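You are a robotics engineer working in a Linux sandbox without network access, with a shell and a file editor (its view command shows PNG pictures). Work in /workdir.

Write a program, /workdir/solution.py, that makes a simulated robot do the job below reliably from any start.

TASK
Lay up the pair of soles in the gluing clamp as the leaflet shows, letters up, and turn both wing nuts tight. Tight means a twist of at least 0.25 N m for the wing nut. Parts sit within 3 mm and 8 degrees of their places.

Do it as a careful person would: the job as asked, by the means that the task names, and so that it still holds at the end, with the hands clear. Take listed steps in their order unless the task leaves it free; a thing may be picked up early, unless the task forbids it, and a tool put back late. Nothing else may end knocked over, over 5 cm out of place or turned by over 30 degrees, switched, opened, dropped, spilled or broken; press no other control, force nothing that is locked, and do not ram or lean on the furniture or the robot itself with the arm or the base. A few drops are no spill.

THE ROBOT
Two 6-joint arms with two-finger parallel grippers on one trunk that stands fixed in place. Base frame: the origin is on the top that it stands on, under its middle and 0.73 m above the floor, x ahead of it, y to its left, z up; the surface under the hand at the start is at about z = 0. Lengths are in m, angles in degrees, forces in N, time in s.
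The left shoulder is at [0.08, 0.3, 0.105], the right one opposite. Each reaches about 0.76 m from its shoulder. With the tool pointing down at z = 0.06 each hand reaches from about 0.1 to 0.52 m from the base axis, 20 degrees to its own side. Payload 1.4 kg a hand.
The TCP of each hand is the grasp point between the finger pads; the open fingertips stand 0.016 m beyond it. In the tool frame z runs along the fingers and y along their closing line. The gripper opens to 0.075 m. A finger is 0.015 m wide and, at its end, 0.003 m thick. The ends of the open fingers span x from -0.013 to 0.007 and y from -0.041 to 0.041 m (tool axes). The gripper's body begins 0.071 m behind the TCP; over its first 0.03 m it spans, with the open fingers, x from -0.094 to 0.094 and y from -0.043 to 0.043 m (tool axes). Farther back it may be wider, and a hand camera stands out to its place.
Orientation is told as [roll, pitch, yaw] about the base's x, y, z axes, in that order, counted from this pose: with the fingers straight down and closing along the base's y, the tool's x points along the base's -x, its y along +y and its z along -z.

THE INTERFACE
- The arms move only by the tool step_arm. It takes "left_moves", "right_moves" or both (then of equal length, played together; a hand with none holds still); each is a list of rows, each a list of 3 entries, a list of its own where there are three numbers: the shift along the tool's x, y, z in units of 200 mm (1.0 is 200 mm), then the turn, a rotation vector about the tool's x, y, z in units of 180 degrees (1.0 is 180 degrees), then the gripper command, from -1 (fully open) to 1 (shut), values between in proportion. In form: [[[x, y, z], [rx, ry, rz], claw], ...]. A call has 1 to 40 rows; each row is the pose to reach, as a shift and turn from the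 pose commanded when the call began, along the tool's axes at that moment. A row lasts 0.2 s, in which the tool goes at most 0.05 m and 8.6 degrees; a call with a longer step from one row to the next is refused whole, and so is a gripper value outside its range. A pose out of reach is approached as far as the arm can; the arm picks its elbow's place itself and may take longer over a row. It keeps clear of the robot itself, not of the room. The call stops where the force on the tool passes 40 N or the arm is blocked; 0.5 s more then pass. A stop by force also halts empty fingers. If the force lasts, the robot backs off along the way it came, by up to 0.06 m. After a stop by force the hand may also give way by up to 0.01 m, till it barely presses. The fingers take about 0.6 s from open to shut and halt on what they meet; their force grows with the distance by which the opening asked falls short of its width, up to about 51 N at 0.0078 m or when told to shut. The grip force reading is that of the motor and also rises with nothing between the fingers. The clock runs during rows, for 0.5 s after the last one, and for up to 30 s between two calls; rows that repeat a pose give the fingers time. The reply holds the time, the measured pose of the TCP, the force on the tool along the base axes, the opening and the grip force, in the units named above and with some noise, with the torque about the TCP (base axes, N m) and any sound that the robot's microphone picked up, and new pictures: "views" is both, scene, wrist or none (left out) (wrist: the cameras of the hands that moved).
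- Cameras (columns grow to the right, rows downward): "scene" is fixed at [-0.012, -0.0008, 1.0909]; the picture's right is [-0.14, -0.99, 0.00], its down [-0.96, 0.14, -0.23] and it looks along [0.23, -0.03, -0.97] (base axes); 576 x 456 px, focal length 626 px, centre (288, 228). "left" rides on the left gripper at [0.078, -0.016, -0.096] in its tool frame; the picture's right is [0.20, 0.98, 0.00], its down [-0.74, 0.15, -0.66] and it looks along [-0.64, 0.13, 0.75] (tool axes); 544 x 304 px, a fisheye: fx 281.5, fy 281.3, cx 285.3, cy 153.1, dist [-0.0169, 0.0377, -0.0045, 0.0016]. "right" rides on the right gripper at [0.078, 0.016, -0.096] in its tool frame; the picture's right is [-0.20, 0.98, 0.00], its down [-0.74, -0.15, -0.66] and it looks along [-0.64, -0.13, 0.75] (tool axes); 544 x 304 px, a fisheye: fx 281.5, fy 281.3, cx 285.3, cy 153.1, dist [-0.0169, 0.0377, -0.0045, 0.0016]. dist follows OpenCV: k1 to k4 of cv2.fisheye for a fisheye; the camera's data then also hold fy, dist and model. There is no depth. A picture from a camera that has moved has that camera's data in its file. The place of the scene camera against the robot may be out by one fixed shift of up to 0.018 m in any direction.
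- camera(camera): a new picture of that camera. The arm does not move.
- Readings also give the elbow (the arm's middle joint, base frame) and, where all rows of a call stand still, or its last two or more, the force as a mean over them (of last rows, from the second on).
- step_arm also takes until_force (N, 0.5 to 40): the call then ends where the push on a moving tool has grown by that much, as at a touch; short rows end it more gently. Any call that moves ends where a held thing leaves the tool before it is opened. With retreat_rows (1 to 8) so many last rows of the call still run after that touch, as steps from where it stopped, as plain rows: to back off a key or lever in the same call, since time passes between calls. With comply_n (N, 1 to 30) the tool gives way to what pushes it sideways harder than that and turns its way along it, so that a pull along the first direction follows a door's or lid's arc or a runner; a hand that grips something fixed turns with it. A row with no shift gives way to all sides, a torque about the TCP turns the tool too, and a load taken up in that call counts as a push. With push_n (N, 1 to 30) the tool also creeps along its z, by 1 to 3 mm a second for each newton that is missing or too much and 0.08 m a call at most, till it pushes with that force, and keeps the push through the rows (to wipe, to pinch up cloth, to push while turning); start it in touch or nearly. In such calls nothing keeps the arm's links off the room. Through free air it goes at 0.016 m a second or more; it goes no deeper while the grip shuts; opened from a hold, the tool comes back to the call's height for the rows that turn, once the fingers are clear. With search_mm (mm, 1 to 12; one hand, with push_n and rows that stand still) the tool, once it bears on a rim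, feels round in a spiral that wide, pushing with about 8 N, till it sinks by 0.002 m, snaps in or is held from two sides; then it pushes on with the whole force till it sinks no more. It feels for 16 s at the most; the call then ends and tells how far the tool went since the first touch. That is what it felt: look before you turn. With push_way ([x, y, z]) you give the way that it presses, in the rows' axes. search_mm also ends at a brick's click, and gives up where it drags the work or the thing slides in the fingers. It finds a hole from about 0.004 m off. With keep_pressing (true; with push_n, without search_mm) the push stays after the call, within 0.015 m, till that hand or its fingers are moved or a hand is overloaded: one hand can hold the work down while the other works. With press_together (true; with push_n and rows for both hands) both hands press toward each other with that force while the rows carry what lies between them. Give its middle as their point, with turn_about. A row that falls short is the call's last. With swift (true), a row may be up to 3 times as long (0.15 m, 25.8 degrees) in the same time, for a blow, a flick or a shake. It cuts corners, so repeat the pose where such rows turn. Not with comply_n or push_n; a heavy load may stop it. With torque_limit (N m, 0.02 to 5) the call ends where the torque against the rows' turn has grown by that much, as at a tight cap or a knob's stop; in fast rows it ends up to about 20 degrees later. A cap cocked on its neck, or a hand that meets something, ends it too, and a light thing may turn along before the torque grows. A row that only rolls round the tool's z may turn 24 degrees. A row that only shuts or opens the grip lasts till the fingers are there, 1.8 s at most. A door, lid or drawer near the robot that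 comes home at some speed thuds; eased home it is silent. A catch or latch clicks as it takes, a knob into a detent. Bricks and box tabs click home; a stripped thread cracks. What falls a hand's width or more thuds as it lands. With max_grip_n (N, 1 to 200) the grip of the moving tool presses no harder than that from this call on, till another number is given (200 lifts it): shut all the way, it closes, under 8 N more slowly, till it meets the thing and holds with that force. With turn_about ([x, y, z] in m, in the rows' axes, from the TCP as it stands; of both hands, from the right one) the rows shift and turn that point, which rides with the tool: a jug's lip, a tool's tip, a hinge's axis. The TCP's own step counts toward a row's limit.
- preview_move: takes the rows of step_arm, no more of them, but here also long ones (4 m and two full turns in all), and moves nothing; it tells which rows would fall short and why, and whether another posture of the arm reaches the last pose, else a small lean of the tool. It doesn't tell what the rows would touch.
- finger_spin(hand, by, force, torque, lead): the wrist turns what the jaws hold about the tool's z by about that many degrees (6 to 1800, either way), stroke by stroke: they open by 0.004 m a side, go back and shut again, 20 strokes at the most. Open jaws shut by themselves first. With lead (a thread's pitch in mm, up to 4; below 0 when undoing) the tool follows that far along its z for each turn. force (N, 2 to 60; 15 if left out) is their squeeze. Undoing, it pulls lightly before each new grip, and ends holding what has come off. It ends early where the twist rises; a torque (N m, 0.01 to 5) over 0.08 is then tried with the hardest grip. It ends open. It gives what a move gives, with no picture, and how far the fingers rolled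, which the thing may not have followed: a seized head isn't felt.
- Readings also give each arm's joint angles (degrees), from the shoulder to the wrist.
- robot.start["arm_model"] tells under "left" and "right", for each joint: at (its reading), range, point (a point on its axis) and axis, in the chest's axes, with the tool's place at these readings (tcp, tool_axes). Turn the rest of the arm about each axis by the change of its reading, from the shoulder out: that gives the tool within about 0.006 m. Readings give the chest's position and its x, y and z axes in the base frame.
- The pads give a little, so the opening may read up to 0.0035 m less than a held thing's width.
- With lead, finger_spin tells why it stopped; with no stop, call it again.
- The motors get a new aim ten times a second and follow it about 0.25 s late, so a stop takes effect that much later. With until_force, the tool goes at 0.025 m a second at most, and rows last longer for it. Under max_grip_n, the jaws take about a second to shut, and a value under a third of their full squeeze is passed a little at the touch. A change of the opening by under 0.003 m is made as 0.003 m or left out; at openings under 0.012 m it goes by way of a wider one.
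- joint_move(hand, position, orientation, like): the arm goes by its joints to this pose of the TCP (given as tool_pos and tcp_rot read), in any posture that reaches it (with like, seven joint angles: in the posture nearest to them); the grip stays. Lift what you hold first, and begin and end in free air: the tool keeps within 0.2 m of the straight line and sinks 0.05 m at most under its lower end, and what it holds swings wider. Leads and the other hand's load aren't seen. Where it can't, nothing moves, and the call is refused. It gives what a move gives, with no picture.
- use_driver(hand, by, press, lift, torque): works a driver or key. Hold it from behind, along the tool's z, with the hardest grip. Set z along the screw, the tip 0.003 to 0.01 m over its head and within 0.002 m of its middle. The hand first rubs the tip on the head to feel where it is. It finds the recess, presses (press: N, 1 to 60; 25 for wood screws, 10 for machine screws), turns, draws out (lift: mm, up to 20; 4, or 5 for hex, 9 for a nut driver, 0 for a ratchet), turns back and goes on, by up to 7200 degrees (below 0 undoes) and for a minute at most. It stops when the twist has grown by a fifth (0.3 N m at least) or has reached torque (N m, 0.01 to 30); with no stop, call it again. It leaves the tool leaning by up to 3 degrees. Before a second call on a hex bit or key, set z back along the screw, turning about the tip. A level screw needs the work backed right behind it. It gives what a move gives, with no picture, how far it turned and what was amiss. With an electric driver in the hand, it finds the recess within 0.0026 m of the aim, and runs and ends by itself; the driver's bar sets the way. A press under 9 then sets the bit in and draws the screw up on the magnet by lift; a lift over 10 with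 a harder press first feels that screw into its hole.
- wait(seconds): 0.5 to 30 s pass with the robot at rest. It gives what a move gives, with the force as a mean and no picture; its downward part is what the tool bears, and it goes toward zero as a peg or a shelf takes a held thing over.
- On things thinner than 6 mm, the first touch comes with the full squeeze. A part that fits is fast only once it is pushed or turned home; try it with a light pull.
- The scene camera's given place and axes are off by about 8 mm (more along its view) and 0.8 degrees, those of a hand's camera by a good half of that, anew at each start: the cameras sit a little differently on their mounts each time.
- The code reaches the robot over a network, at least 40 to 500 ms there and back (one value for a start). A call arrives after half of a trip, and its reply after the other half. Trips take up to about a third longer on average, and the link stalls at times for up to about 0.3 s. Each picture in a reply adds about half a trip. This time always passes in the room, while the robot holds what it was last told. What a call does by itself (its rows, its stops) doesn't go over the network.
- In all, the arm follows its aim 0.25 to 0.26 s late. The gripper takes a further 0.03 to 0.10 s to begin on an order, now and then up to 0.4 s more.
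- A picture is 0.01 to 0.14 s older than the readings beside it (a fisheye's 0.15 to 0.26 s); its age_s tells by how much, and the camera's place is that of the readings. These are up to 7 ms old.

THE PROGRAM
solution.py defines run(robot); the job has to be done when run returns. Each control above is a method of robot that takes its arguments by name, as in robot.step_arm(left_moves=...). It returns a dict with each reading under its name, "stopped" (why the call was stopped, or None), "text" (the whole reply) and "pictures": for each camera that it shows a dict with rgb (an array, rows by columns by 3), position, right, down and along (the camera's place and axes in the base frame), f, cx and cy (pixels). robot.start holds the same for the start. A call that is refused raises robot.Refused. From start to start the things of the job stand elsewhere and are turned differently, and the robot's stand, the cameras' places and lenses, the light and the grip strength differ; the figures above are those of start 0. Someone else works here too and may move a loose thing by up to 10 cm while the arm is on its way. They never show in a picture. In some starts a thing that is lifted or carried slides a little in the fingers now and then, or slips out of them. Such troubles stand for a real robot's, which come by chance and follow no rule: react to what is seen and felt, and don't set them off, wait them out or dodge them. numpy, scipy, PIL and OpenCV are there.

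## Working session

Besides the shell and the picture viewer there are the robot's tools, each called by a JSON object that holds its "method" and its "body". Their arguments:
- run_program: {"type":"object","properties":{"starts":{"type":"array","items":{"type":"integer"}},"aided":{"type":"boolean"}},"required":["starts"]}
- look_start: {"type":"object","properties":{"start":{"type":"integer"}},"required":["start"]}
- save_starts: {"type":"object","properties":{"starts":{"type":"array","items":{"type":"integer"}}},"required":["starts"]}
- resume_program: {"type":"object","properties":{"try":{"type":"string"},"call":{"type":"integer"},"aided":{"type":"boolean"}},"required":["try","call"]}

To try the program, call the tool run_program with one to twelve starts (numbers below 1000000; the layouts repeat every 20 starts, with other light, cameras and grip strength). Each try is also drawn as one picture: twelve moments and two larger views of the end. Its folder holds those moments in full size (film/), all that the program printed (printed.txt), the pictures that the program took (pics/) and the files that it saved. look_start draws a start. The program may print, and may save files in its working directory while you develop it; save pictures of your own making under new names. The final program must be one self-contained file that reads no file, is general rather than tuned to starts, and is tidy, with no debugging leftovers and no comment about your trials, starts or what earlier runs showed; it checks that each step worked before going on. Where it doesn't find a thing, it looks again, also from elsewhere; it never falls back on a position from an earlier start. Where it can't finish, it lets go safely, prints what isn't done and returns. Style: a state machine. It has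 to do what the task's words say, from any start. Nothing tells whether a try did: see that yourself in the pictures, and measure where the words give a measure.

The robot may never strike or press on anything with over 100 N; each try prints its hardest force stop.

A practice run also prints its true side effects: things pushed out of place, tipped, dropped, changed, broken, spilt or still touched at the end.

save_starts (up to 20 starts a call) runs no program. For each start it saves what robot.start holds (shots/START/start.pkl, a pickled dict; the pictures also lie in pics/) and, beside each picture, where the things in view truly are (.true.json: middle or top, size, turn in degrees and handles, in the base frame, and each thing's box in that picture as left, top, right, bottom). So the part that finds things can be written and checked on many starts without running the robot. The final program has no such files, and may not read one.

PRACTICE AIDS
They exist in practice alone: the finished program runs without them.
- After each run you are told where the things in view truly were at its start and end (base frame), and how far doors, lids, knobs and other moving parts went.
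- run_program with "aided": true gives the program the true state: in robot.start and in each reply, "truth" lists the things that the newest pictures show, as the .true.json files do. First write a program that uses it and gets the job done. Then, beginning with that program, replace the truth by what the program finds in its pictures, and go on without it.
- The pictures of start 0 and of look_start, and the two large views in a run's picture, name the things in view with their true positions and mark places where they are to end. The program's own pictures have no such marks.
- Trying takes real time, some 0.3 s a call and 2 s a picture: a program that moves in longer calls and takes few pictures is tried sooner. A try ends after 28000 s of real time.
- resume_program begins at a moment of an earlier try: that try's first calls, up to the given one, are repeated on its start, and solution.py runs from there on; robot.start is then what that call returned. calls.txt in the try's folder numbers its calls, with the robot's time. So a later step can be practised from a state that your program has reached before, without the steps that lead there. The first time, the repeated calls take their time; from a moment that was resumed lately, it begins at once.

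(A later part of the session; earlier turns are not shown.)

View /workdir/tmp/sc0.png

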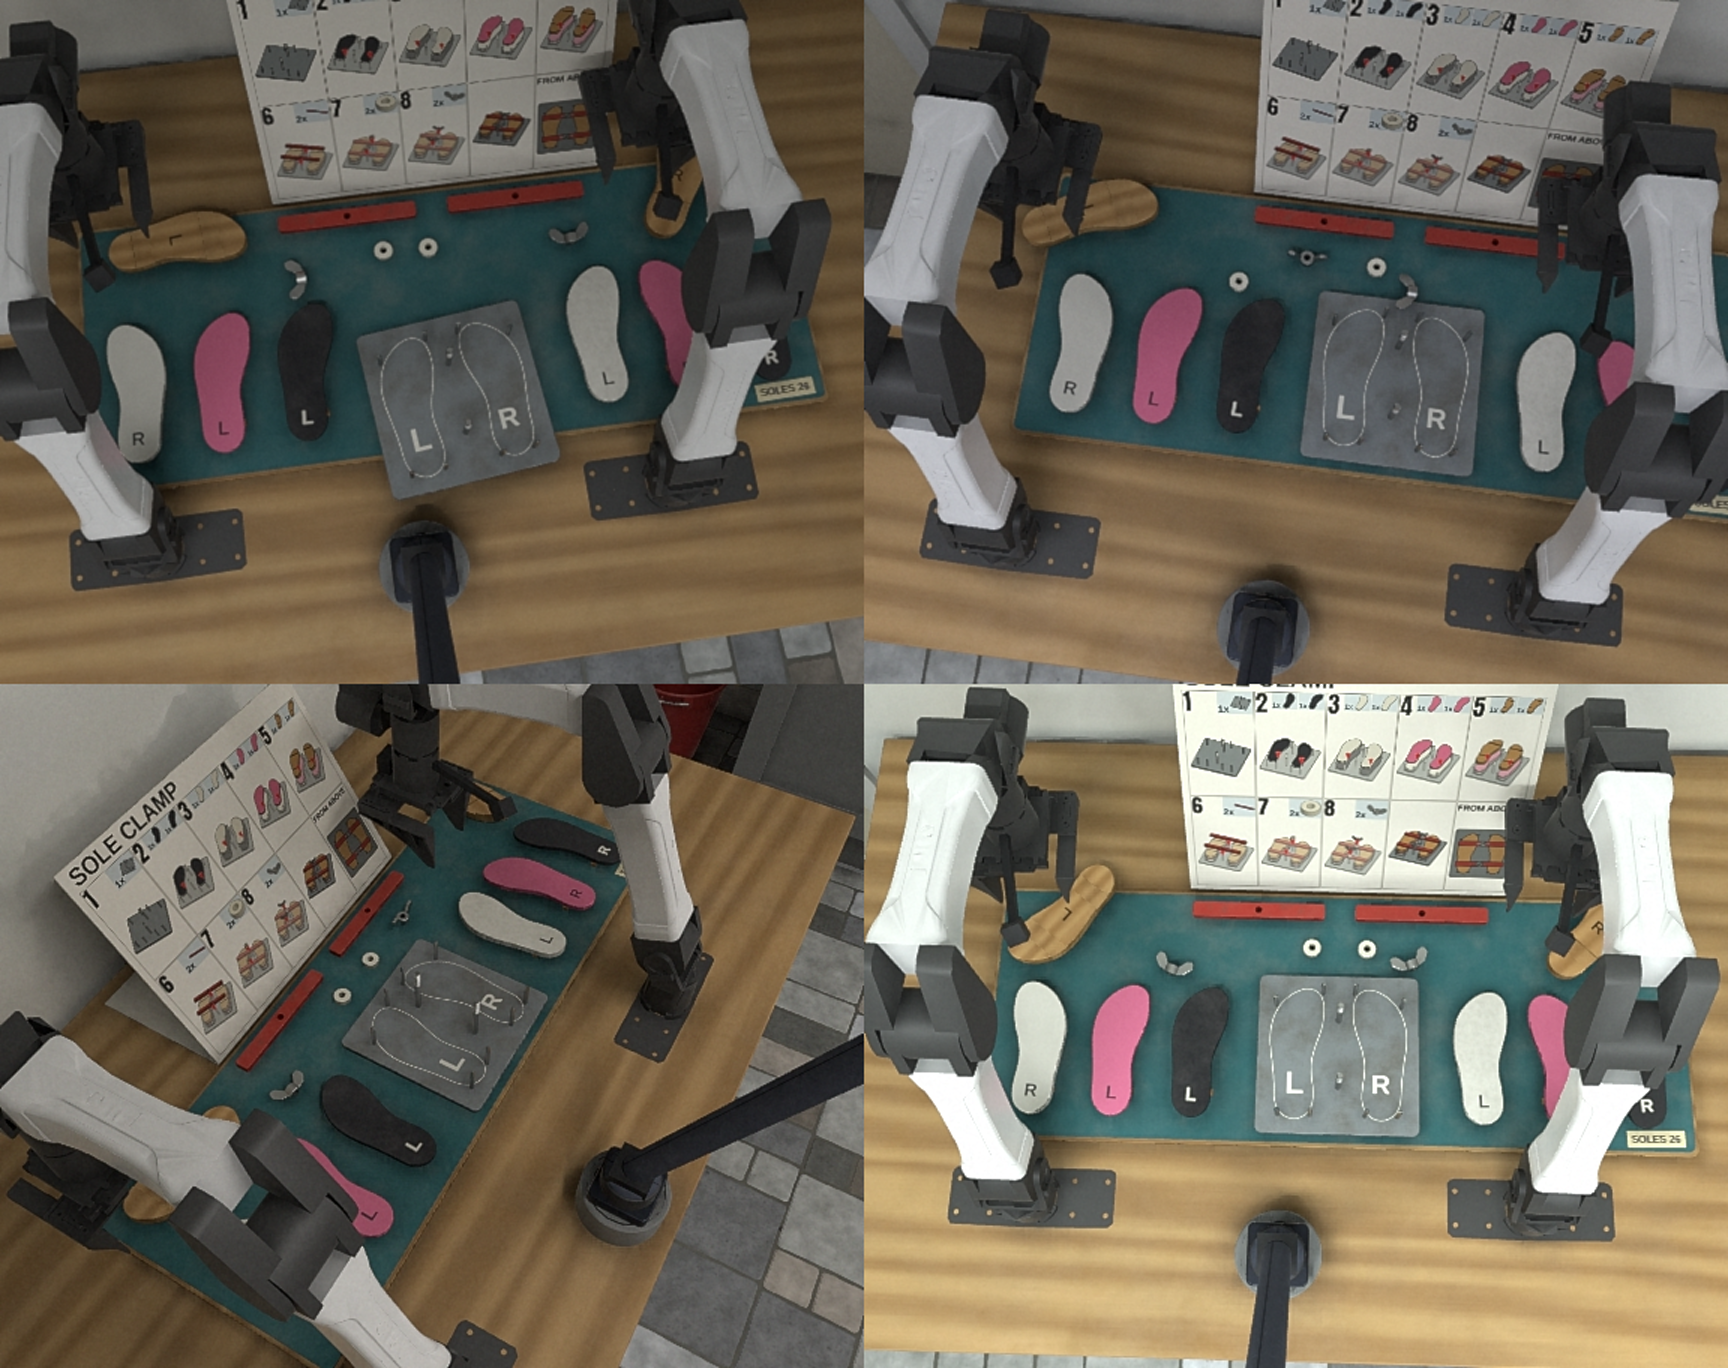

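View /workdir/tmp/sc1.png

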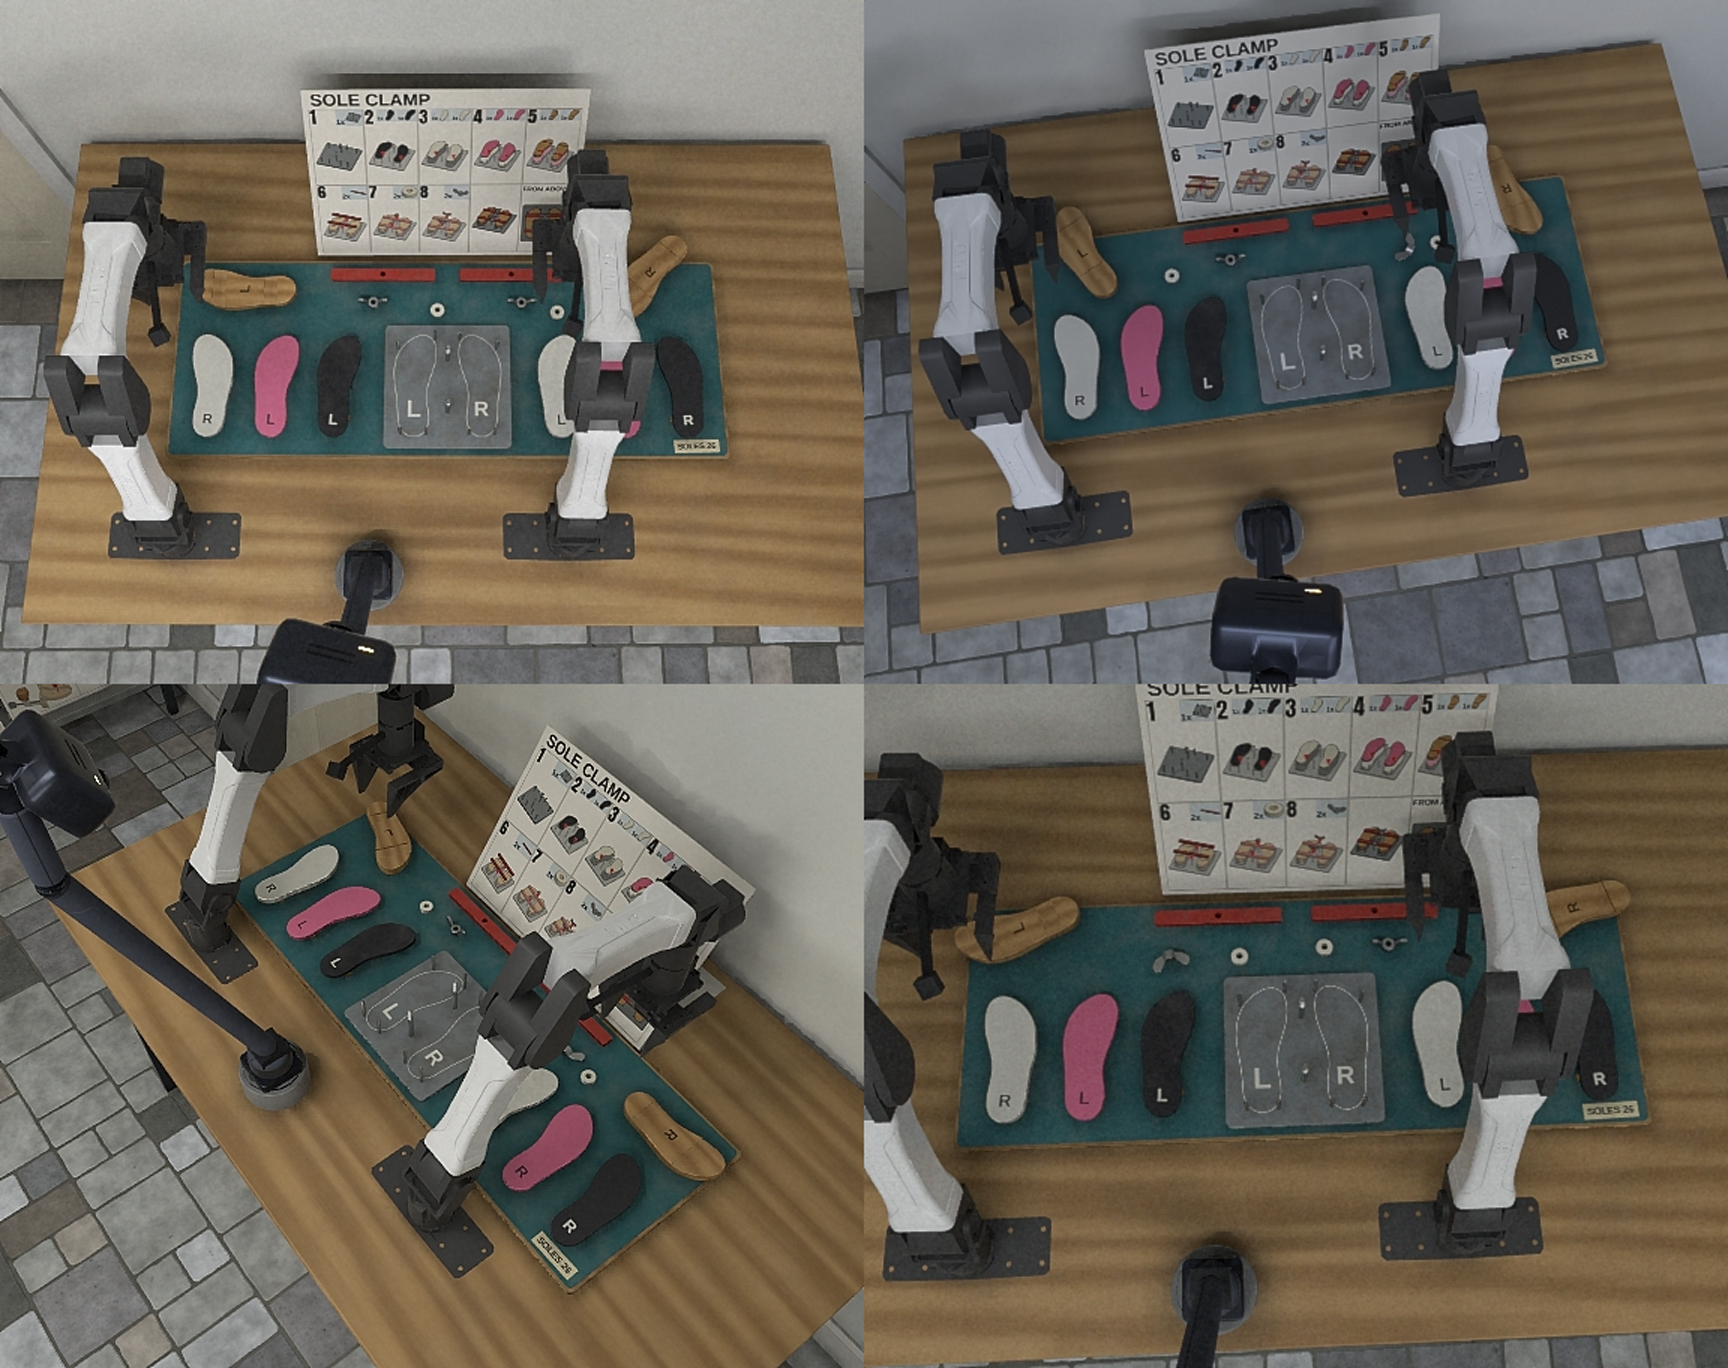

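View /workdir/tmp/sc2.png

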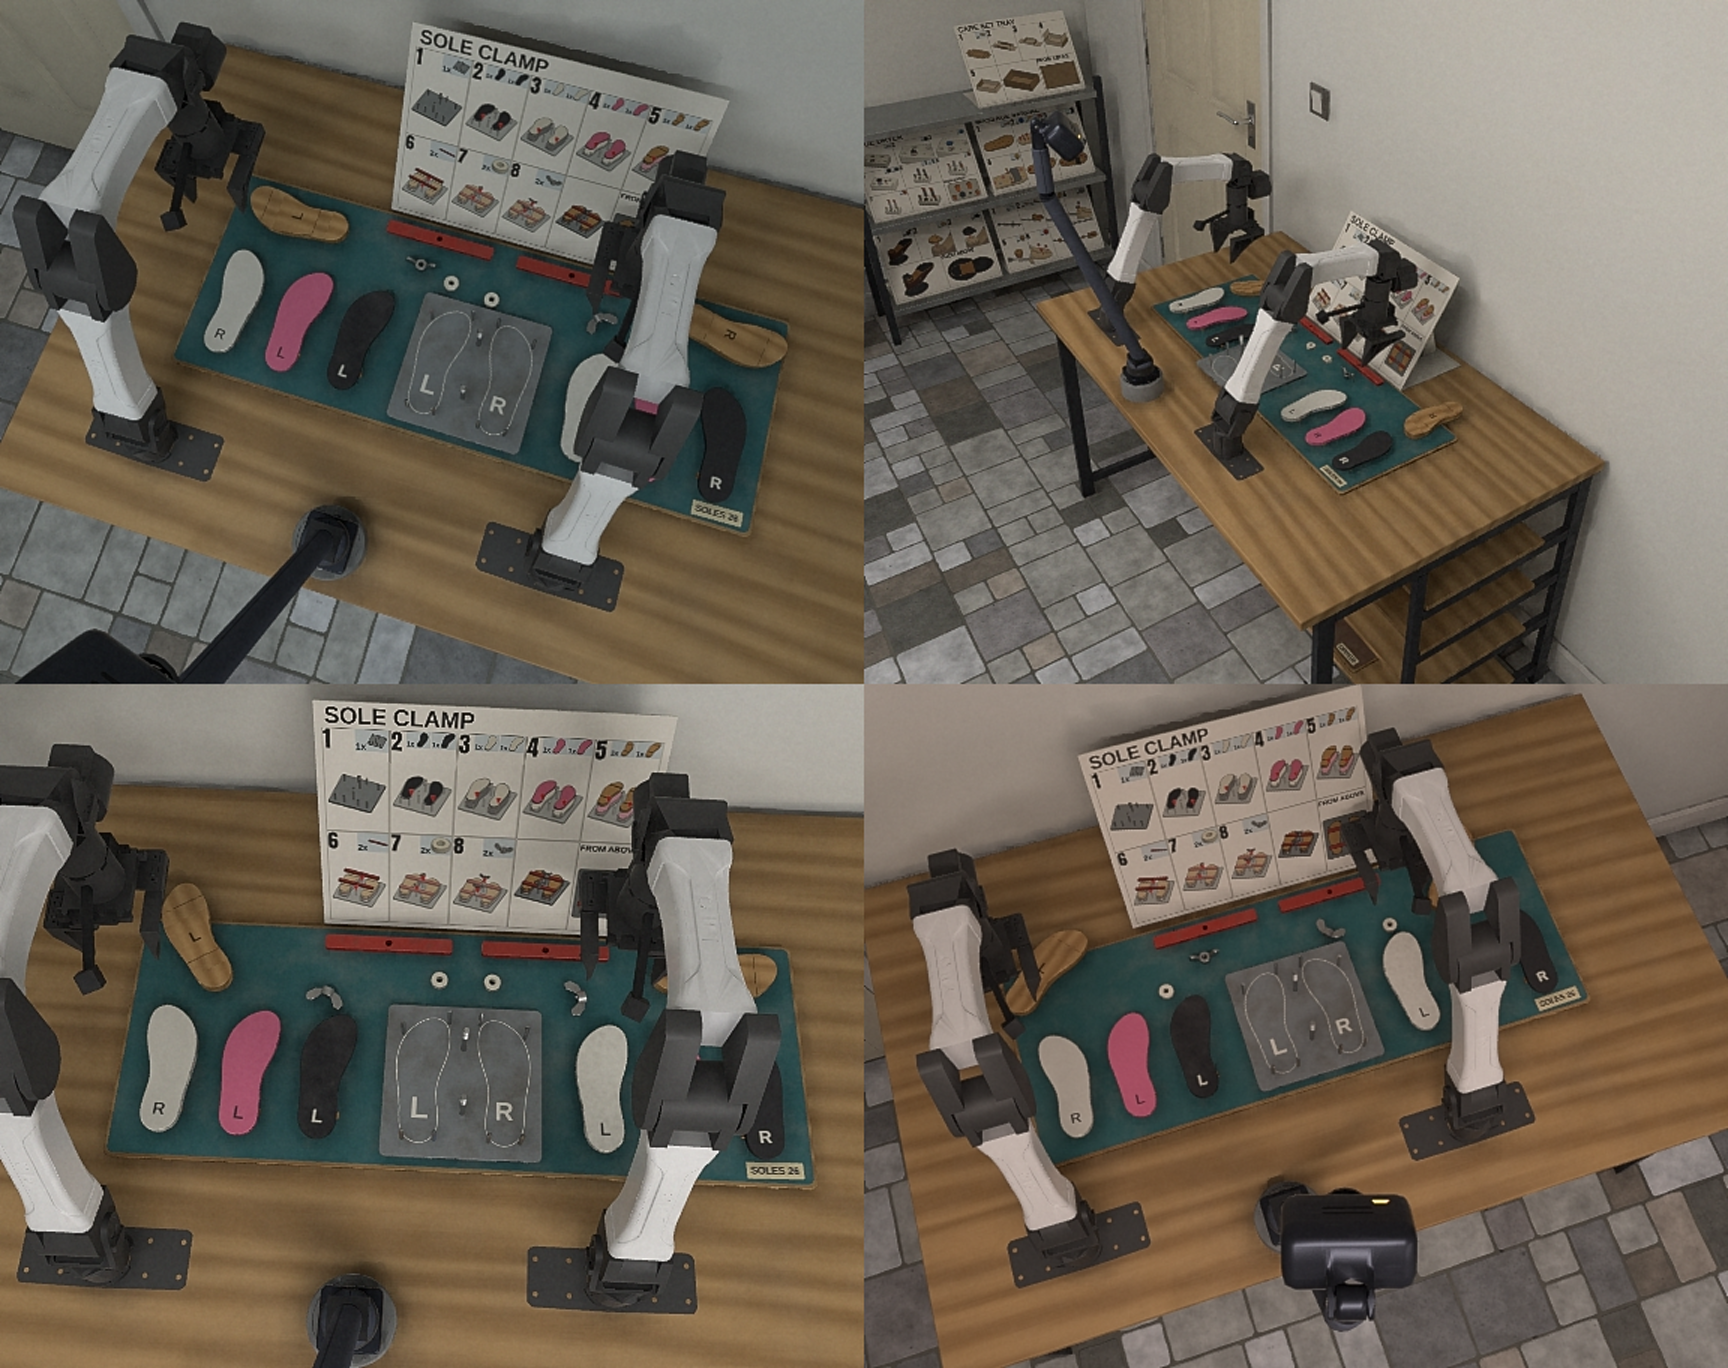

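```bash
cd /workdir; python3 -c "
import json,pickle,numpy as np
for i in range(20):
    th={}
    d=pickle.load(open(f'shots/{i}/start.pkl','rb'))
    p=d['pictures']['scene']
    print('---',i,'cam',p['position'],p['along'],p['f'],p['rgb'].shape,d['pictures']['left']['rgb'].shape,d['pictures']['left']['f'], d['left_tool_pos'])
    for c in ['scene','left','right']:
        for t in json.load(open(f'shots/{i}/pics/000_{c}.true.json'))['things']:
            th[(t['name'],tuple(t['centre']))]=t
    s=''
    for (n,c),t in sorted(th.items()):
        n=''.join(w[0] for w in n.split())
        s+=f\"{n}({c[0]*1000:.0f},{c[1]*1000:.0f},{c[2]*1000:.0f};{t['yaw']:.0f},{t['tilt']}) \"
    print(s)
"
```

```text
--- 0 cam [-1.2000e-02 -8.0000e-04  1.0909e+00] [ 0.2317 -0.033  -0.9722] 626.4 (456, 576, 3) (304, 544, 3) 281.5 [0.3981, 0.2977, 0.1316]
blo(241,108,21;-3,0) bro(241,-435,21;3,0) cl(560,-80,133;-90,0) lwpp(421,248,19;-84,0) plf(241,206,21;-2,0) prf(241,-337,21;2,0) rcb(430,-171,15;-90,0) rcb(430,39,15;-90,0) rwpp(430,-373,19;-26,0) scb(188,-64,49;-84,0) wlm(241,-242,22;2,0) wnw(378,-55,14;-81,0) wnw(381,0,14;-99,0) wrm(241,307,22;-2,0) wn(357,109,19;-176,90) wn(371,-229,19;96,90) 
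--- 1 cam [ 0.0569 -0.0221  1.092 ] [ 0.2242  0.0309 -0.9741] 626.4 (456, 576, 3) (304, 544, 3) 281.5 [0.3974, 0.2978, 0.1325]
blo(291,58,21;-3,0) bro(291,-485,21;3,0) lwpp(454,274,19;-63,0) plf(291,156,21;-2,0) prf(291,-387,21;2,0) rcb(480,-221,15;-90,0) rcb(480,-11,15;-90,0) rwpp(475,-436,19;7,0) scb(293,-116,49;-90,0) twb(343,-116,9;-90,0) wlm(291,-292,22;2,0) wnw(392,82,14;155,0) wnw(431,-81,14;-90,0) wrm(291,257,22;-2,0) wn(404,-120,18;179,90) wn(431,4,22;-90,0) 
--- 2 cam [-0.0121  0.4229  0.9072] [ 0.2712 -0.4797 -0.8345] 564.8 (456, 576, 3) (304, 544, 3) 281.5 [0.3983, 0.2975, 0.1313]
blo(291,58,21;-3,0) bro(291,-485,21;3,0) lwpp(452,212,19;90,0) plf(291,156,21;-2,0) prf(291,-387,21;2,0) rcb(480,-221,15;-90,0) rcb(480,-11,15;-90,0) rwpp(479,-507,19;161,0) scb(293,-116,49;-90,0) twb(343,-116,9;-90,0) wlm(291,-292,22;2,0) wnw(431,-151,14;-90,0) wnw(431,-81,14;-90,0) wrm(291,257,22;-2,0) wn(410,69,19;78,90) wn(431,-236,22;-90,0) 
--- 3 cam [-0.0066 -0.0225  1.102 ] [ 0.2469  0.0103 -0.969 ] 600.4 (456, 576, 3) (304, 544, 3) 281.5 [0.3983, 0.2978, 0.1317]
blo(241,108,21;-3,0) bro(241,-435,21;3,0) cl(560,-80,133;-90,0) lwpp(416,287,19;143,0) plf(241,206,21;-2,0) prf(241,-337,21;2,0) rcb(430,-171,15;-90,0) rcb(430,39,15;-90,0) rwpp(414,-393,19;-45,0) scb(243,-66,49;-90,0) wlm(241,-242,22;2,0) wnw(381,-101,14;-90,0) wnw(381,-31,14;-90,0) wrm(241,307,22;-2,0) wn(352,145,19;70,90) wn(365,-156,19;113,90) 
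--- 4 cam [-0.0768 -0.092   1.4301] [ 0.2776  0.0025 -0.9607] 626.4 (456, 576, 3) (304, 544, 3) 281.5 [0.3969, 0.2976, 0.1326]
blo(291,58,21;-3,0) bro(291,-485,21;3,0) lwpp(452,212,19;90,0) plf(291,156,21;-2,0) prf(291,-387,21;2,0) rcb(480,-221,15;-90,0) rcb(480,-11,15;-90,0) rwpp(480,-447,19;136,0) scb(293,-116,49;-90,0) twb(343,-116,9;-90,0) wlm(291,-292,22;2,0) wnw(416,-294,14;-126,0) wnw(419,-100,14;26,0) wrm(291,257,22;-2,0) wn(431,-236,22;-90,0) wn(431,4,22;-90,0) 
--- 5 cam [-0.0936 -0.0272  1.4067] [ 0.2811 -0.0391 -0.9589] 626.4 (456, 576, 3) (304, 544, 3) 281.5 [0.3983, 0.2977, 0.1338]
blo(291,58,21;-3,0) bro(291,-485,21;3,0) lwpp(475,233,19;27,0) plf(291,156,21;-2,0) prf(291,-387,21;2,0) rcb(480,-221,15;-90,0) rcb(480,-11,15;-90,0) rwpp(487,-453,19;-167,0) scb(293,-116,49;-90,0) twb(343,-116,9;-90,0) wlm(291,-292,22;2,0) wnw(415,-327,14;-47,0) wnw(419,99,14;-97,0) wrm(291,257,22;-2,0) wn(412,-276,19;147,90) wn(431,4,22;-90,0) 
--- 6 cam [-0.23   -0.6977  1.2153] [ 0.3346  0.4481 -0.829 ] 626.4 (456, 576, 3) (304, 544, 3) 281.5 [0.3992, 0.2976, 0.1162]
blo(241,108,21;-3,0) bro(241,-435,21;3,0) cl(560,-80,133;-90,0) lwpp(415,291,19;-110,0) plf(241,206,21;-2,0) prf(241,-337,21;2,0) rcb(430,-171,15;-90,0) rcb(430,39,15;-90,0) rwpp(389,-426,19;-90,0) scb(243,-66,49;-90,0) wlm(241,-242,22;2,0) wnw(366,-282,14;88,0) wnw(374,124,14;-145,0) wrm(241,307,22;-2,0) wn(374,-231,19;88,90) wn(381,54,22;-90,0) 
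--- 7 cam [-0.0129 -0.0719  1.1159] [ 0.2857 -0.0126 -0.9582] 592.1 (456, 576, 3) (304, 544, 3) 281.5 [0.3988, 0.298, 0.1211]
blo(291,58,21;-3,0) bro(291,-485,21;3,0) lwpp(469,253,19;112,0) plf(291,156,21;-2,0) prf(291,-387,21;2,0) rcb(480,-221,15;-90,0) rcb(480,-11,15;-90,0) rwpp(470,-487,19;105,0) scb(293,-116,49;-90,0) twb(343,-116,9;-90,0) wlm(291,-292,22;2,0) wnw(422,-38,14;-74,0) wnw(431,-151,14;-90,0) wrm(291,257,22;-2,0) wn(418,53,19;-74,90) wn(431,-236,22;-90,0) 
--- 8 cam [ 0.0249 -0.1588  1.0973] [ 0.2737  0.0819 -0.9583] 515.6 (456, 576, 3) (304, 544, 3) 281.5 [0.3987, 0.2974, 0.1311]
blo(291,58,21;-3,0) bro(291,-485,21;3,0) lwpp(452,212,19;90,0) plf(291,156,21;-2,0) prf(291,-387,21;2,0) rcb(480,-221,15;-90,0) rcb(480,-11,15;-90,0) rwpp(455,-466,19;-101,0) scb(293,-116,49;-90,0) twb(343,-116,9;-90,0) wlm(291,-292,22;2,0) wnw(409,-115,14;83,0) wnw(417,-49,14;40,0) wrm(291,257,22;-2,0) wn(421,-281,19;-50,90) wn(431,4,22;-90,0) 
--- 9 cam [-0.7077 -1.6992  1.3403] [ 0.461  0.698 -0.548] 626.4 (456, 576, 3) (304, 544, 3) 281.5 [0.3991, 0.2979, 0.1194]
blo(291,58,21;-3,0) bro(291,-485,21;3,0) lwpp(476,233,19;164,0) plf(291,156,21;-2,0) prf(291,-387,21;2,0) rcb(480,-221,15;-90,0) rcb(480,-11,15;-90,0) rwpp(492,-479,19;179,0) scb(254,-82,49;2,0) twb(343,-116,9;-90,0) wlm(291,-292,22;2,0) wnw(431,-151,14;-90,0) wnw(431,-81,14;-90,0) wrm(291,257,22;-2,0) wn(431,-236,22;-90,0) wn(431,4,22;-90,0) 
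--- 10 cam [-0.0376 -0.0719  1.0457] [ 0.3511  0.0107 -0.9363] 568.9 (456, 576, 3) (304, 544, 3) 281.5 [0.3982, 0.2978, 0.1338]
blo(291,58,21;-3,0) bro(291,-485,21;3,0) lwpp(475,246,19;33,0) plf(291,156,21;-2,0) prf(291,-387,21;2,0) rcb(480,-221,15;-90,0) rcb(480,-11,15;-90,0) rwpp(452,-444,19;-90,0) scb(293,-116,49;-90,0) twb(343,-116,9;-90,0) wlm(291,-292,22;2,0) wnw(431,-151,14;-90,0) wnw(431,-81,14;-90,0) wrm(291,257,22;-2,0) wn(399,67,19;-107,90) wn(413,-261,19;-166,90) 
--- 11 cam [-0.1802  0.0507  1.3698] [ 0.3338 -0.1078 -0.9364] 626.4 (456, 576, 3) (304, 544, 3) 281.5 [0.3982, 0.2979, 0.1322]
blo(291,58,21;-3,0) bro(291,-485,21;3,0) lwpp(485,249,19;-49,0) plf(291,156,21;-2,0) prf(291,-387,21;2,0) rcb(480,-221,15;-90,0) rcb(480,-11,15;-90,0) rwpp(464,-424,19;-35,0) scb(293,-116,49;-90,0) twb(343,-116,9;-90,0) wlm(291,-292,22;2,0) wnw(395,77,14;74,0) wnw(396,-295,14;-10,0) wrm(291,257,22;-2,0) wn(415,-199,19;47,90) wn(431,4,22;-90,0) 
--- 12 cam [-0.0905  0.3459  0.8998] [ 0.3734 -0.4369 -0.8183] 572.3 (456, 576, 3) (304, 544, 3) 281.5 [0.3995, 0.2979, 0.1155]
blo(291,8,21;-3,0) bro(291,-535,21;3,0) lwpp(473,161,19;-152,0) plf(291,106,21;-2,0) prf(291,-437,21;2,0) rcb(480,-271,15;-90,0) rcb(480,-61,15;-90,0) rwpp(458,-481,19;44,0) scb(293,-166,49;-90,0) twb(343,-166,9;-90,0) wlm(291,-342,22;2,0) wnw(394,-362,14;139,0) wnw(431,-201,14;-90,0) wrm(291,207,22;-2,0) wn(422,34,19;70,90) wn(431,-286,22;-90,0) 
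--- 13 cam [-0.0424 -0.0586  1.0225] [ 0.3576  0.0816 -0.9303] 552.0 (456, 576, 3) (304, 544, 3) 281.5 [0.3977, 0.2977, 0.1356]
blo(291,108,21;-3,0) bro(291,-435,21;3,0) lwpp(465,301,19;52,0) plf(291,206,21;-2,0) prf(291,-337,21;2,0) rcb(480,-171,15;-90,0) rcb(480,39,15;-90,0) rwpp(477,-344,19;177,0) scb(293,-66,49;-90,0) twb(343,-66,9;-90,0) wlm(291,-242,22;2,0) wnw(406,-81,14;-162,0) wnw(419,-236,14;16,0) wrm(291,307,22;-2,0) wn(431,-186,22;-90,0) wn(431,54,22;-90,0) 
--- 14 cam [ 0.0871 -0.1194  1.0643] [ 0.1522  0.1723 -0.9732] 584.3 (456, 576, 3) (304, 544, 3) 281.5 [0.3982, 0.2979, 0.1327]
blo(291,158,21;-3,0) bro(291,-385,21;3,0) lwpp(452,312,19;90,0) plf(291,256,21;-2,0) prf(291,-287,21;2,0) rcb(480,-121,15;-90,0) rcb(480,89,15;-90,0) rwpp(438,-318,19;-86,0) scb(293,-16,49;-90,0) twb(343,-16,9;-90,0) wlm(291,-192,22;2,0) wnw(414,89,14;-111,0) wnw(431,19,14;-90,0) wrm(291,357,22;-2,0) wn(414,192,19;95,90) wn(431,-136,22;-90,0) 
--- 15 cam [0.0196 0.0986 1.1051] [ 0.2566 -0.0964 -0.9617] 578.1 (456, 576, 3) (304, 544, 3) 281.5 [0.3981, 0.2976, 0.1361]
blo(291,58,21;-3,0) bro(291,-485,21;3,0) lwpp(477,211,19;140,0) plf(291,156,21;-2,0) prf(291,-387,21;2,0) rcb(480,-221,15;-90,0) rcb(480,-11,15;-90,0) rwpp(489,-465,19;157,0) scb(214,-108,49;178,0) twb(343,-116,9;-90,0) wlm(291,-292,22;2,0) wnw(431,-151,14;-90,0) wnw(431,-81,14;-90,0) wrm(291,257,22;-2,0) wn(406,-305,19;-45,90) wn(410,44,19;-173,90) 
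--- 16 cam [-0.0094  0.1144  1.0371] [ 0.295  -0.1268 -0.947 ] 540.7 (456, 576, 3) (304, 544, 3) 281.5 [0.3979, 0.2977, 0.1315]
blo(291,58,21;-3,0) bro(291,-485,21;3,0) lwpp(452,212,19;90,0) plf(291,156,21;-2,0) prf(291,-387,21;2,0) rcb(480,-221,15;-90,0) rcb(480,-11,15;-90,0) rwpp(452,-444,19;-90,0) scb(293,-116,49;-90,0) twb(343,-116,9;-90,0) wlm(291,-292,22;2,0) wnw(402,92,14;-40,0) wnw(405,-174,14;-90,0) wrm(291,257,22;-2,0) wn(414,-53,19;47,90) wn(428,-233,19;89,90) 
--- 17 cam [-0.1935  0.5786  1.2326] [ 0.3407 -0.4103 -0.8459] 626.4 (456, 576, 3) (304, 544, 3) 281.5 [0.3994, 0.2977, 0.1131]
blo(241,108,21;-3,0) bro(241,-435,21;3,0) cl(560,-80,133;-90,0) lwpp(420,298,19;88,0) plf(241,206,21;-2,0) prf(241,-337,21;2,0) rcb(430,-171,15;-90,0) rcb(430,39,15;-90,0) rwpp(402,-394,19;-90,0) scb(243,-66,49;-90,0) wlm(241,-242,22;2,0) wnw(374,-44,14;11,0) wnw(375,-103,14;51,0) wrm(241,307,22;-2,0) wn(381,-186,22;-90,0) wn(381,54,22;-90,0) 
--- 18 cam [-0.4021  0.6367  0.9861] [ 0.5452 -0.4959 -0.676 ] 626.4 (456, 576, 3) (304, 544, 3) 281.5 [0.3987, 0.2982, 0.1224]
blo(291,58,21;-3,0) bro(291,-485,21;3,0) lwpp(452,212,19;90,0) plf(291,156,21;-2,0) prf(291,-387,21;2,0) rcb(480,-221,15;-90,0) rcb(480,-11,15;-90,0) rwpp(452,-490,19;-69,0) scb(293,-116,49;-90,0) twb(343,-116,9;-90,0) wlm(291,-292,22;2,0) wnw(406,-305,14;-43,0) wnw(431,-151,14;-90,0) wrm(291,257,22;-2,0) wn(406,-57,18;161,90) wn(424,-241,19;-104,90) 
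--- 19 cam [-0.1762  0.5296  0.7348] [ 0.4501 -0.5908 -0.6696] 606.6 (456, 576, 3) (304, 544, 3) 281.5 [0.3992, 0.2978, 0.1204]
blo(291,58,21;-3,0) bro(291,-485,21;3,0) lwpp(469,259,19;153,0) plf(291,156,21;-2,0) prf(291,-387,21;2,0) rcb(480,-221,15;-90,0) rcb(480,-11,15;-90,0) rwpp(452,-444,19;-90,0) scb(209,-102,49;-96,0) twb(343,-116,9;-90,0) wlm(291,-292,22;2,0) wnw(403,-97,14;31,0) wnw(431,-151,14;-90,0) wrm(291,257,22;-2,0) wn(417,-202,19;76,90) wn(424,64,19;-50,90) 
```

View /workdir/runs/002_start1/pics/000_scene.png

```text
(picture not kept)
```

```bash
cd /workdir; python3 -c "
import json
for t in json.load(open('shots/1/pics/000_scene.true.json'))['things']: print(t)
for i in [9,15,19]:
  for t in json.load(open(f'shots/{i}/pics/000_scene.true.json'))['things']:
    if 'bed' in t['name'] and 'foot' not in t['name']: print(t)
"
python3 -c "
import cv2,numpy as np
ims=[cv2.imread(f'shots/{i}/pics/000_scene.png') for i in [9,15,19,14]]
im=np.vstack([np.hstack(ims[:2]),np.hstack(ims[2:])])
cv2.imwrite(f'tmp/a.png',im)
"
```

```text
{'name': 'steel clamp bed', 'centre': [0.293, -0.116, 0.049], 'size': [0.2, 0.2, 0.078], 'yaw': -90.0, 'tilt': 0, 'foot_top_z': [0.01, 0.088], 'box': [291, 194, 414, 318]}
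{'name': 'black left outsole', 'centre': [0.291, 0.058, 0.021], 'size': [0.165, 0.067, 0.008], 'yaw': -3.0, 'tilt': 0, 'foot_top_z': [0.017, 0.025], 'box': [235, 199, 280, 289]}
{'name': 'white left midsole', 'centre': [0.291, -0.292, 0.022], 'size': [0.165, 0.067, 0.01], 'yaw': 2.0, 'tilt': 0, 'foot_top_z': [0.017, 0.027], 'box': [435, 222, 474, 315]}
{'name': 'pink left footbed', 'centre': [0.291, 0.156, 0.021], 'size': [0.165, 0.067, 0.008], 'yaw': -2.0, 'tilt': 0, 'foot_top_z': [0.017, 0.025], 'box': [180, 192, 226, 282]}
{'name': 'left wooden pressure pad', 'centre': [0.454, 0.274, 0.019], 'size': [0.165, 0.067, 0.017], 'yaw': -63.0, 'tilt': 0, 'foot_top_z': [0.01, 0.027], 'box': [105, 119, 197, 165]}
{'name': 'black right outsole', 'centre': [0.291, -0.485, 0.021], 'size': [0.165, 0.067, 0.008], 'yaw': 3.0, 'tilt': 0, 'foot_top_z': [0.017, 0.025]}
{'name': 'white right midsole', 'centre': [0.291, 0.257, 0.022], 'size': [0.165, 0.067, 0.01], 'yaw': -2.0, 'tilt': 0, 'foot_top_z': [0.017, 0.027], 'box': [124, 183, 166, 275]}
{'name': 'pink right footbed', 'centre': [0.291, -0.387, 0.021], 'size': [0.165, 0.067, 0.008], 'yaw': 2.0, 'tilt': 0, 'foot_top_z': [0.017, 0.025], 'box': [489, 227, 514, 271]}
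{'name': 'right wooden pressure pad', 'centre': [0.475, -0.436, 0.019], 'size': [0.165, 0.067, 0.017], 'yaw': 7.0, 'tilt': 0, 'foot_top_z': [0.01, 0.027]}
{'name': 'red clamp bar', 'centre': [0.48, -0.011, 0.015], 'size': [0.17, 0.02, 0.01], 'yaw': -90.0, 'tilt': 0, 'foot_top_z': [0.01, 0.02], 'box': [260, 137, 353, 160]}
{'name': 'white nylon washer', 'centre': [0.431, -0.081, 0.014], 'size': [0.022, 0.022, 0.008], 'yaw': -90.0, 'tilt': 0, 'foot_top_z': [0.01, 0.018], 'box': [336, 172, 348, 185]}
{'name': 'red clamp bar', 'centre': [0.48, -0.221, 0.015], 'size': [0.17, 0.02, 0.01], 'yaw': -90.0, 'tilt': 0, 'foot_top_z': [0.01, 0.02], 'box': [374, 151, 467, 174]}
{'name': 'white nylon washer', 'centre': [0.392, 0.082, 0.014], 'size': [0.022, 0.022, 0.008], 'yaw': 155.0, 'tilt': 0, 'foot_top_z': [0.01, 0.018], 'box': [244, 182, 256, 194]}
{'name': 'wing nut', 'centre': [0.431, 0.004, 0.022], 'size': [0.049, 0.017, 0.023], 'yaw': -90.0, 'tilt': 0, 'foot_top_z': [0.01, 0.033], 'box': [282, 167, 309, 178]}
{'name': 'wing nut', 'centre': [0.404, -0.12, 0.018], 'size': [0.049, 0.017, 0.023], 'yaw': 179.0, 'tilt': 90, 'foot_top_z': [0.004, 0.033], 'box': [354, 183, 369, 207]}
{'name': 'teal work board', 'centre': [0.343, -0.116, 0.009], 'size': [0.88, 0.33, 0.017], 'yaw': -90.0, 'tilt': 0, 'foot_top_z': [0.0, 0.017], 'box': [97, 115, 576, 349]}
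{'name': 'steel clamp bed', 'centre': [0.254, -0.082, 0.049], 'size': [0.2, 0.2, 0.078], 'yaw': 2.0, 'tilt': 0, 'foot_top_z': [0.01, 0.088], 'box': [222, 223, 296, 264]}
{'name': 'steel clamp bed', 'centre': [0.214, -0.108, 0.049], 'size': [0.2, 0.2, 0.078], 'yaw': 178.0, 'tilt': 0, 'foot_top_z': [0.01, 0.088], 'box': [288, 191, 419, 316]}
{'name': 'steel clamp bed', 'centre': [0.209, -0.102, 0.049], 'size': [0.2, 0.2, 0.078], 'yaw': -96.0, 'tilt': 0, 'foot_top_z': [0.01, 0.088], 'box': [256, 197, 418, 318]}
```

View /workdir/tmp/a.png

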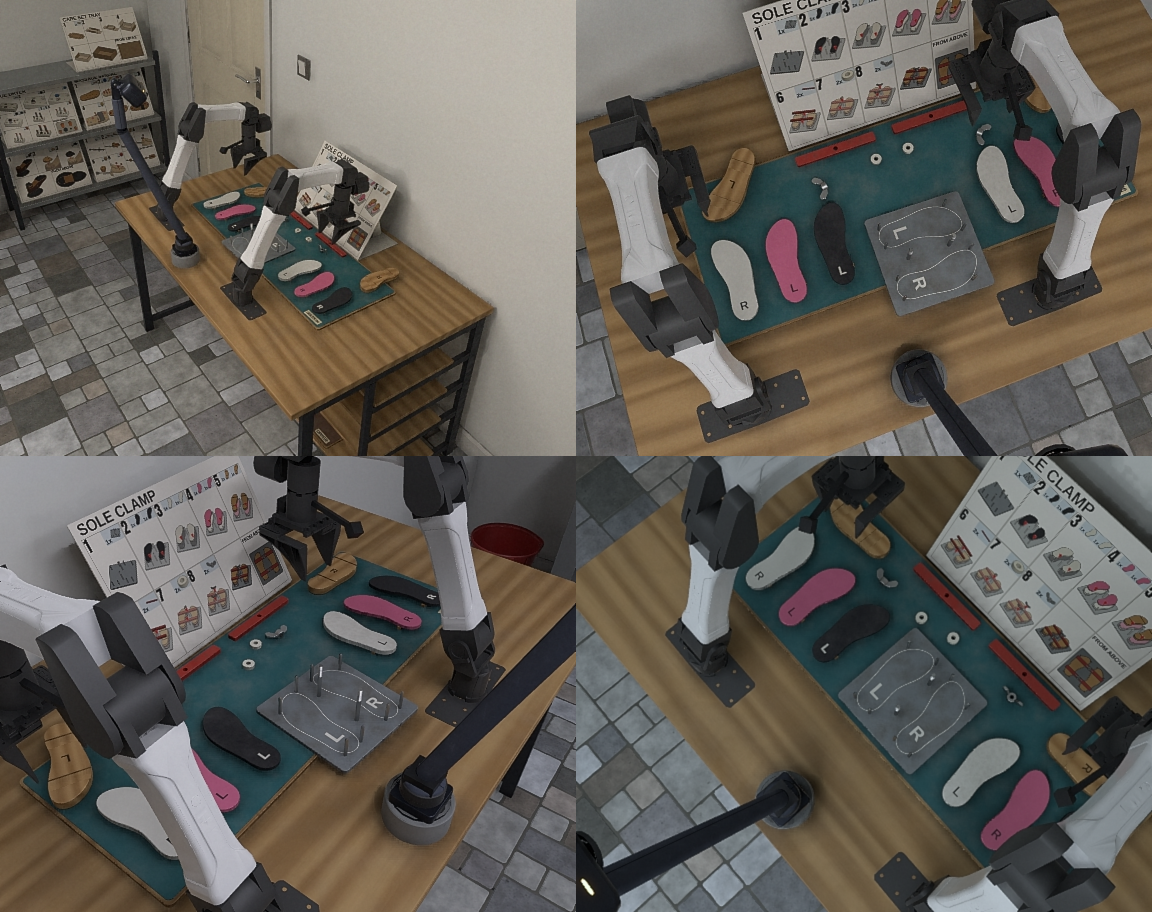

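```bash
cd /workdir; cat > solution.py <<'EOF'
import numpy as np, os, pickle, sys
from scipy.spatial.transform import Rotation as Rot
R0=np.diag([-1.,1,-1])
def Rrpy(r): return Rot.from_euler('xyz',r,degrees=True).as_matrix()@R0
class Arm:
    def __init__(s,robot,side):
        s.r=robot; s.side=side; d=robot.start
        s.p=np.array(d[side+'_tool_pos']); s.R=Rrpy(d[side+'_tcp_rot']); s.g=-1
    def go(s,p,rpy,g=None,views='wrist',step=0.04,**kw):
        p=np.array(p,float);R=Rrpy(rpy)
        if g is not None: s.g=g
        dp=s.R.T@(p-s.p); rv=Rot.from_matrix(s.R.T@R).as_rotvec(degrees=True)
        n=int(max(1,np.ceil(np.linalg.norm(dp)/step),np.ceil(np.linalg.norm(rv)/8)))
        rows=[[list(dp*(i+1)/n/0.2),list(rv*(i+1)/n/180),s.g] for i in range(n)]
        rows+=[rows[-1]]*2
        a={s.side+'_moves':rows}
        if views: a['views']=views
        o=s.r.step_arm(**a,**kw)
        s.p=p;s.R=R
        print(s.side,p,rpy,'->',o[s.side+'_tool_pos'],o[s.side+'_tcp_rot'],o[s.side+'_contact_force'],o[s.side+'_joint angles'],o['stopped'])
        LOG.append(o)
        return o
LOG=[]
def run(robot):
    print(os.getcwd(), os.listdir('.'), os.path.exists('/workdir/shots'), os.cpu_count())
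    print([a for a in dir(robot) if not a.startswith('_')])
    L=Arm(robot,'left');R=Arm(robot,'right')
    o=L.go([0.33,0.05,0.2],[0,0,-30])
    print(o['text']); print(o.keys()); print(o.get('truth'))
    L.go([0.44,0.0,0.16],[0,-20,0])
    L.go([0.44,-0.08,0.13],[0,-20,0])
    L.go([0.36,-0.08,0.13],[0,0,0])
    L.go([0.3,-0.1,0.13],[0,0,-20])
    L.go([0.3,-0.1,0.13],[0,0,-60])
    L.go([0.29,-0.1,0.11],[0,0,-90])
    L.go([0.43,0.004,0.06],[0,0,0])
    L.go([0.41,-0.10,0.07],[0,0,-45])
    L.go([0.43,0.004,0.10],[0,0,-45])
    L.go([0.45,0.27,0.08],[0,0,-63])
    L.go([0.30,0.156,0.08],[0,0,0])
    L.go([0.30,0.156,0.06],[0,0,-90])
    L.go([0.30,0.156,0.15],[0,0,0])
    R.go([0.40,-0.2,0.15],[0,-20,0])
    pickle.dump([{k:v for k,v in o.items()} for o in LOG],open('log.pkl','wb'))
EOF
```

```text
(no output)
```

{"method": "run_program", "body": {"starts": [1], "aided": true}}

```text
start 1: the program ran to its end; ended at 36 s after 15 calls; force stops 1, the hardest at 46 N; side effects: none; picture: runs/003_start1/film.png
truly, at the start (base frame, m): steel clamp bed middle [0.293, -0.116, 0.049], turned -90.0 degrees; black left outsole middle [0.291, 0.058, 0.021], turned -3.0 degrees; white left midsole middle [0.291, -0.292, 0.022], turned 2.0 degrees; pink left footbed middle [0.291, 0.156, 0.021], turned -2.0 degrees; left wooden pressure pad middle [0.454, 0.274, 0.019], turned -63.0 degrees; black right outsole middle [0.291, -0.485, 0.021], turned 3.0 degrees; white right midsole middle [0.291, 0.257, 0.022], turned -2.0 degrees; pink right footbed middle [0.291, -0.387, 0.021], turned 2.0 degrees; right wooden pressure pad middle [0.475, -0.436, 0.019], turned 7.0 degrees; red clamp bar middle [0.48, -0.011, 0.015], turned -90.0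 degrees; white nylon washer middle [0.431, -0.081, 0.014], turned -90.0 degrees; red clamp bar middle [0.48, -0.221, 0.015], turned -90.0 degrees; white nylon washer middle [0.392, 0.082, 0.014], turned 155.0 degrees; wing nut middle [0.431, 0.004, 0.022], turned -90.0 degrees; wing nut middle [0.404, -0.12, 0.018], turned 179.0 degrees; teal work board middle [0.343, -0.116, 0.009], turned -90.0 degrees
truly, at the end (base frame, m): steel clamp bed middle [0.293, -0.116, 0.049], turned -90.0 degrees; black left outsole middle [0.291, 0.058, 0.021], turned -3.0 degrees; white left midsole middle [0.291, -0.292, 0.022], turned 2.0 degrees; pink left footbed middle [0.291, 0.143, 0.021], turned -4.0 degrees; left wooden pressure pad middle [0.449, 0.316, 0.019], turned -65.0 degrees; black right outsole middle [0.291, -0.485, 0.021], turned 3.0 degrees; white right midsole middle [0.301, 0.207, 0.02], turned 2.0 degrees; pink right footbed middle [0.291, -0.387, 0.021], turned 2.0 degrees; right wooden pressure pad middle [0.475, -0.436, 0.019], turned 7.0 degrees; red clamp bar middle [0.479, -0.007, 0.015], turned -84.0 degrees; white nylon washer middle [0.431, -0.081, 0.014], turned -90.0 degrees; red clamp bar middle [0.48, -0.221, 0.015], turned -90.0 degrees; white nylon washer middle [0.392, 0.082, 0.014], turned 155.0 degrees; wing nut middle [0.431, 0.004, 0.022], turned -90.0 degrees; wing nut middle [0.404, -0.12, 0.018], turned 179.0 degrees; teal work board middle [0.343, -0.116, 0.009], turned -90.0 degrees
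wing nut', 'centre': [0.404, -0.12, 0.018], 'size': [0.049, 0.017, 0.023], 'yaw': 179.0, 'tilt': 90, 'foot_top_z': [0.004, 0.033]}, {'name': 'teal work board', 'centre': [0.343, -0.116, 0.009], 'size': [0.88, 0.33, 0.017], 'yaw': -90.0, 'tilt': 0, 'foot_top_z': [0.0, 0.017]}]
left [0.44 0.   0.16] [0, -20, 0] -> [0.4867, 0.1764, 0.121] [-0.6, -20.1, 17.3] [-4.1, 1.3, -2.0] [17.1, 31.6, 0.0, 64.6, 66.6, 100.7, 32.7] None
left [ 0.44 -0.08  0.13] [0, -20, 0] -> [0.51, 0.1014, 0.0911] [-0.5, -20.0, 17.3] [-2.9, 1.6, -0.4] [24.9, 46.6, 0.0, 46.3, 71.6, 102.9, 40.3] None
left [ 0.36 -0.08  0.13] [0, 0, 0] -> [0.4346, 0.0778, 0.0899] [0.1, -0.4, 16.9] [5.0, -2.2, 1.6] [26.8, 48.9, 0.0, 43.0, 87.9, 90.3, 43.7] None
left [ 0.3  -0.1   0.13] [0, 0, -20] -> [0.3831, 0.0398, 0.0891] [-0.2, -0.1, -2.8] [3.2, -3.5, 1.5] [35.5, 43.0, 0.0, 53.7, 83.2, 89.9, 32.7] None
left [ 0.3  -0.1   0.13] [0, 0, -60] -> [0.3831, 0.0395, 0.0901] [-0.1, -0.4, -42.5] [-1.6, 1.1, -1.1] [39.2, 45.5, 0.0, 49.0, 85.1, 89.9, -3.3] None
left [ 0.29 -0.1   0.11] [0, 0, -90] -> [0.3734, 0.037, 0.0696] [0.0, 0.1, -72.6] [3.8, -3.1, 1.6] [43.0, 41.5, 0.0, 60.6, 78.0, 90.0, -29.6] None
left [0.43  0.004 0.06 ] [0, 0, 0] -> [0.4744, 0.1631, 0.0289] [-3.6, 1.3, 17.9] [-3.4, -4.7, 9.5] [13.8, 48.3, 0.0, 58.4, 72.5, 86.3, 31.8] None
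left [ 0.41 -0.1   0.07] [0, 0, -45] -> [0.4794, 0.1094, 0.0236] [0.8, 0.8, -13.7] [8.7, -3.1, 0.4] [23.7, 65.9, 0.0, 26.4, 88.7, 90.6, 10.1] None
left [0.43  0.004 0.1  ] [0, 0, -45] -> [0.4457, 0.2021, 0.054] [-0.6, -0.8, -13.4] [-7.0, 2.2, -1.1] [13.9, 39.2, 0.0, 67.9, 72.1, 89.4, 0.5] None
left [0.45 0.27 0.08] [0, 0, -63] -> [0.3236, 0.4419, 0.0335] [0.0, -0.4, -31.5] [-1.0, 0.3, -0.3] [-21.7, 14.4, 0.0, 109.4, 56.0, 89.7, -53.2] None
left [0.3   0.156 0.08 ] [0, 0, 0] -> [0.2597, 0.2706, 0.032] [0.2, -1.6, 31.1] [2.5, 2.0, 1.1] [2.3, -4.7, 0.0, 130.5, 53.0, 91.1, 33.4] None
left [0.3   0.156 0.06 ] [0, 0, -90] -> [0.2917, 0.2664, 0.0306] [7.1, -6.3, -45.7] [-1.1, 1.1, 7.5] [15.7, -4.6, 0.0, 130.6, 45.0, 93.0, -29.8] stopped in row 12 (left hand): the force on the tool passed its limit at 46 N (the readings are from after the stop); the commanded pose is now the measured one
left [0.3   0.156 0.15 ] [0, 0, 0] -> [0.2738, 0.2674, 0.1183] [-5.7, -5.9, 44.6] [-0.6, -0.9, -1.0] [0.5, -13.5, 0.0, 117.5, 67.8, 90.1, 44.8] None
right [ 0.4  -0.2   0.15] [0, -20, 0] -> [0.3996, -0.1996, 0.1495] [0.0, -19.8, 0.4] [1.6, -0.1, -0.3] [17.2, 9.8, 0.0, 88.1, 63.1, 95.6, 15.9] None
```

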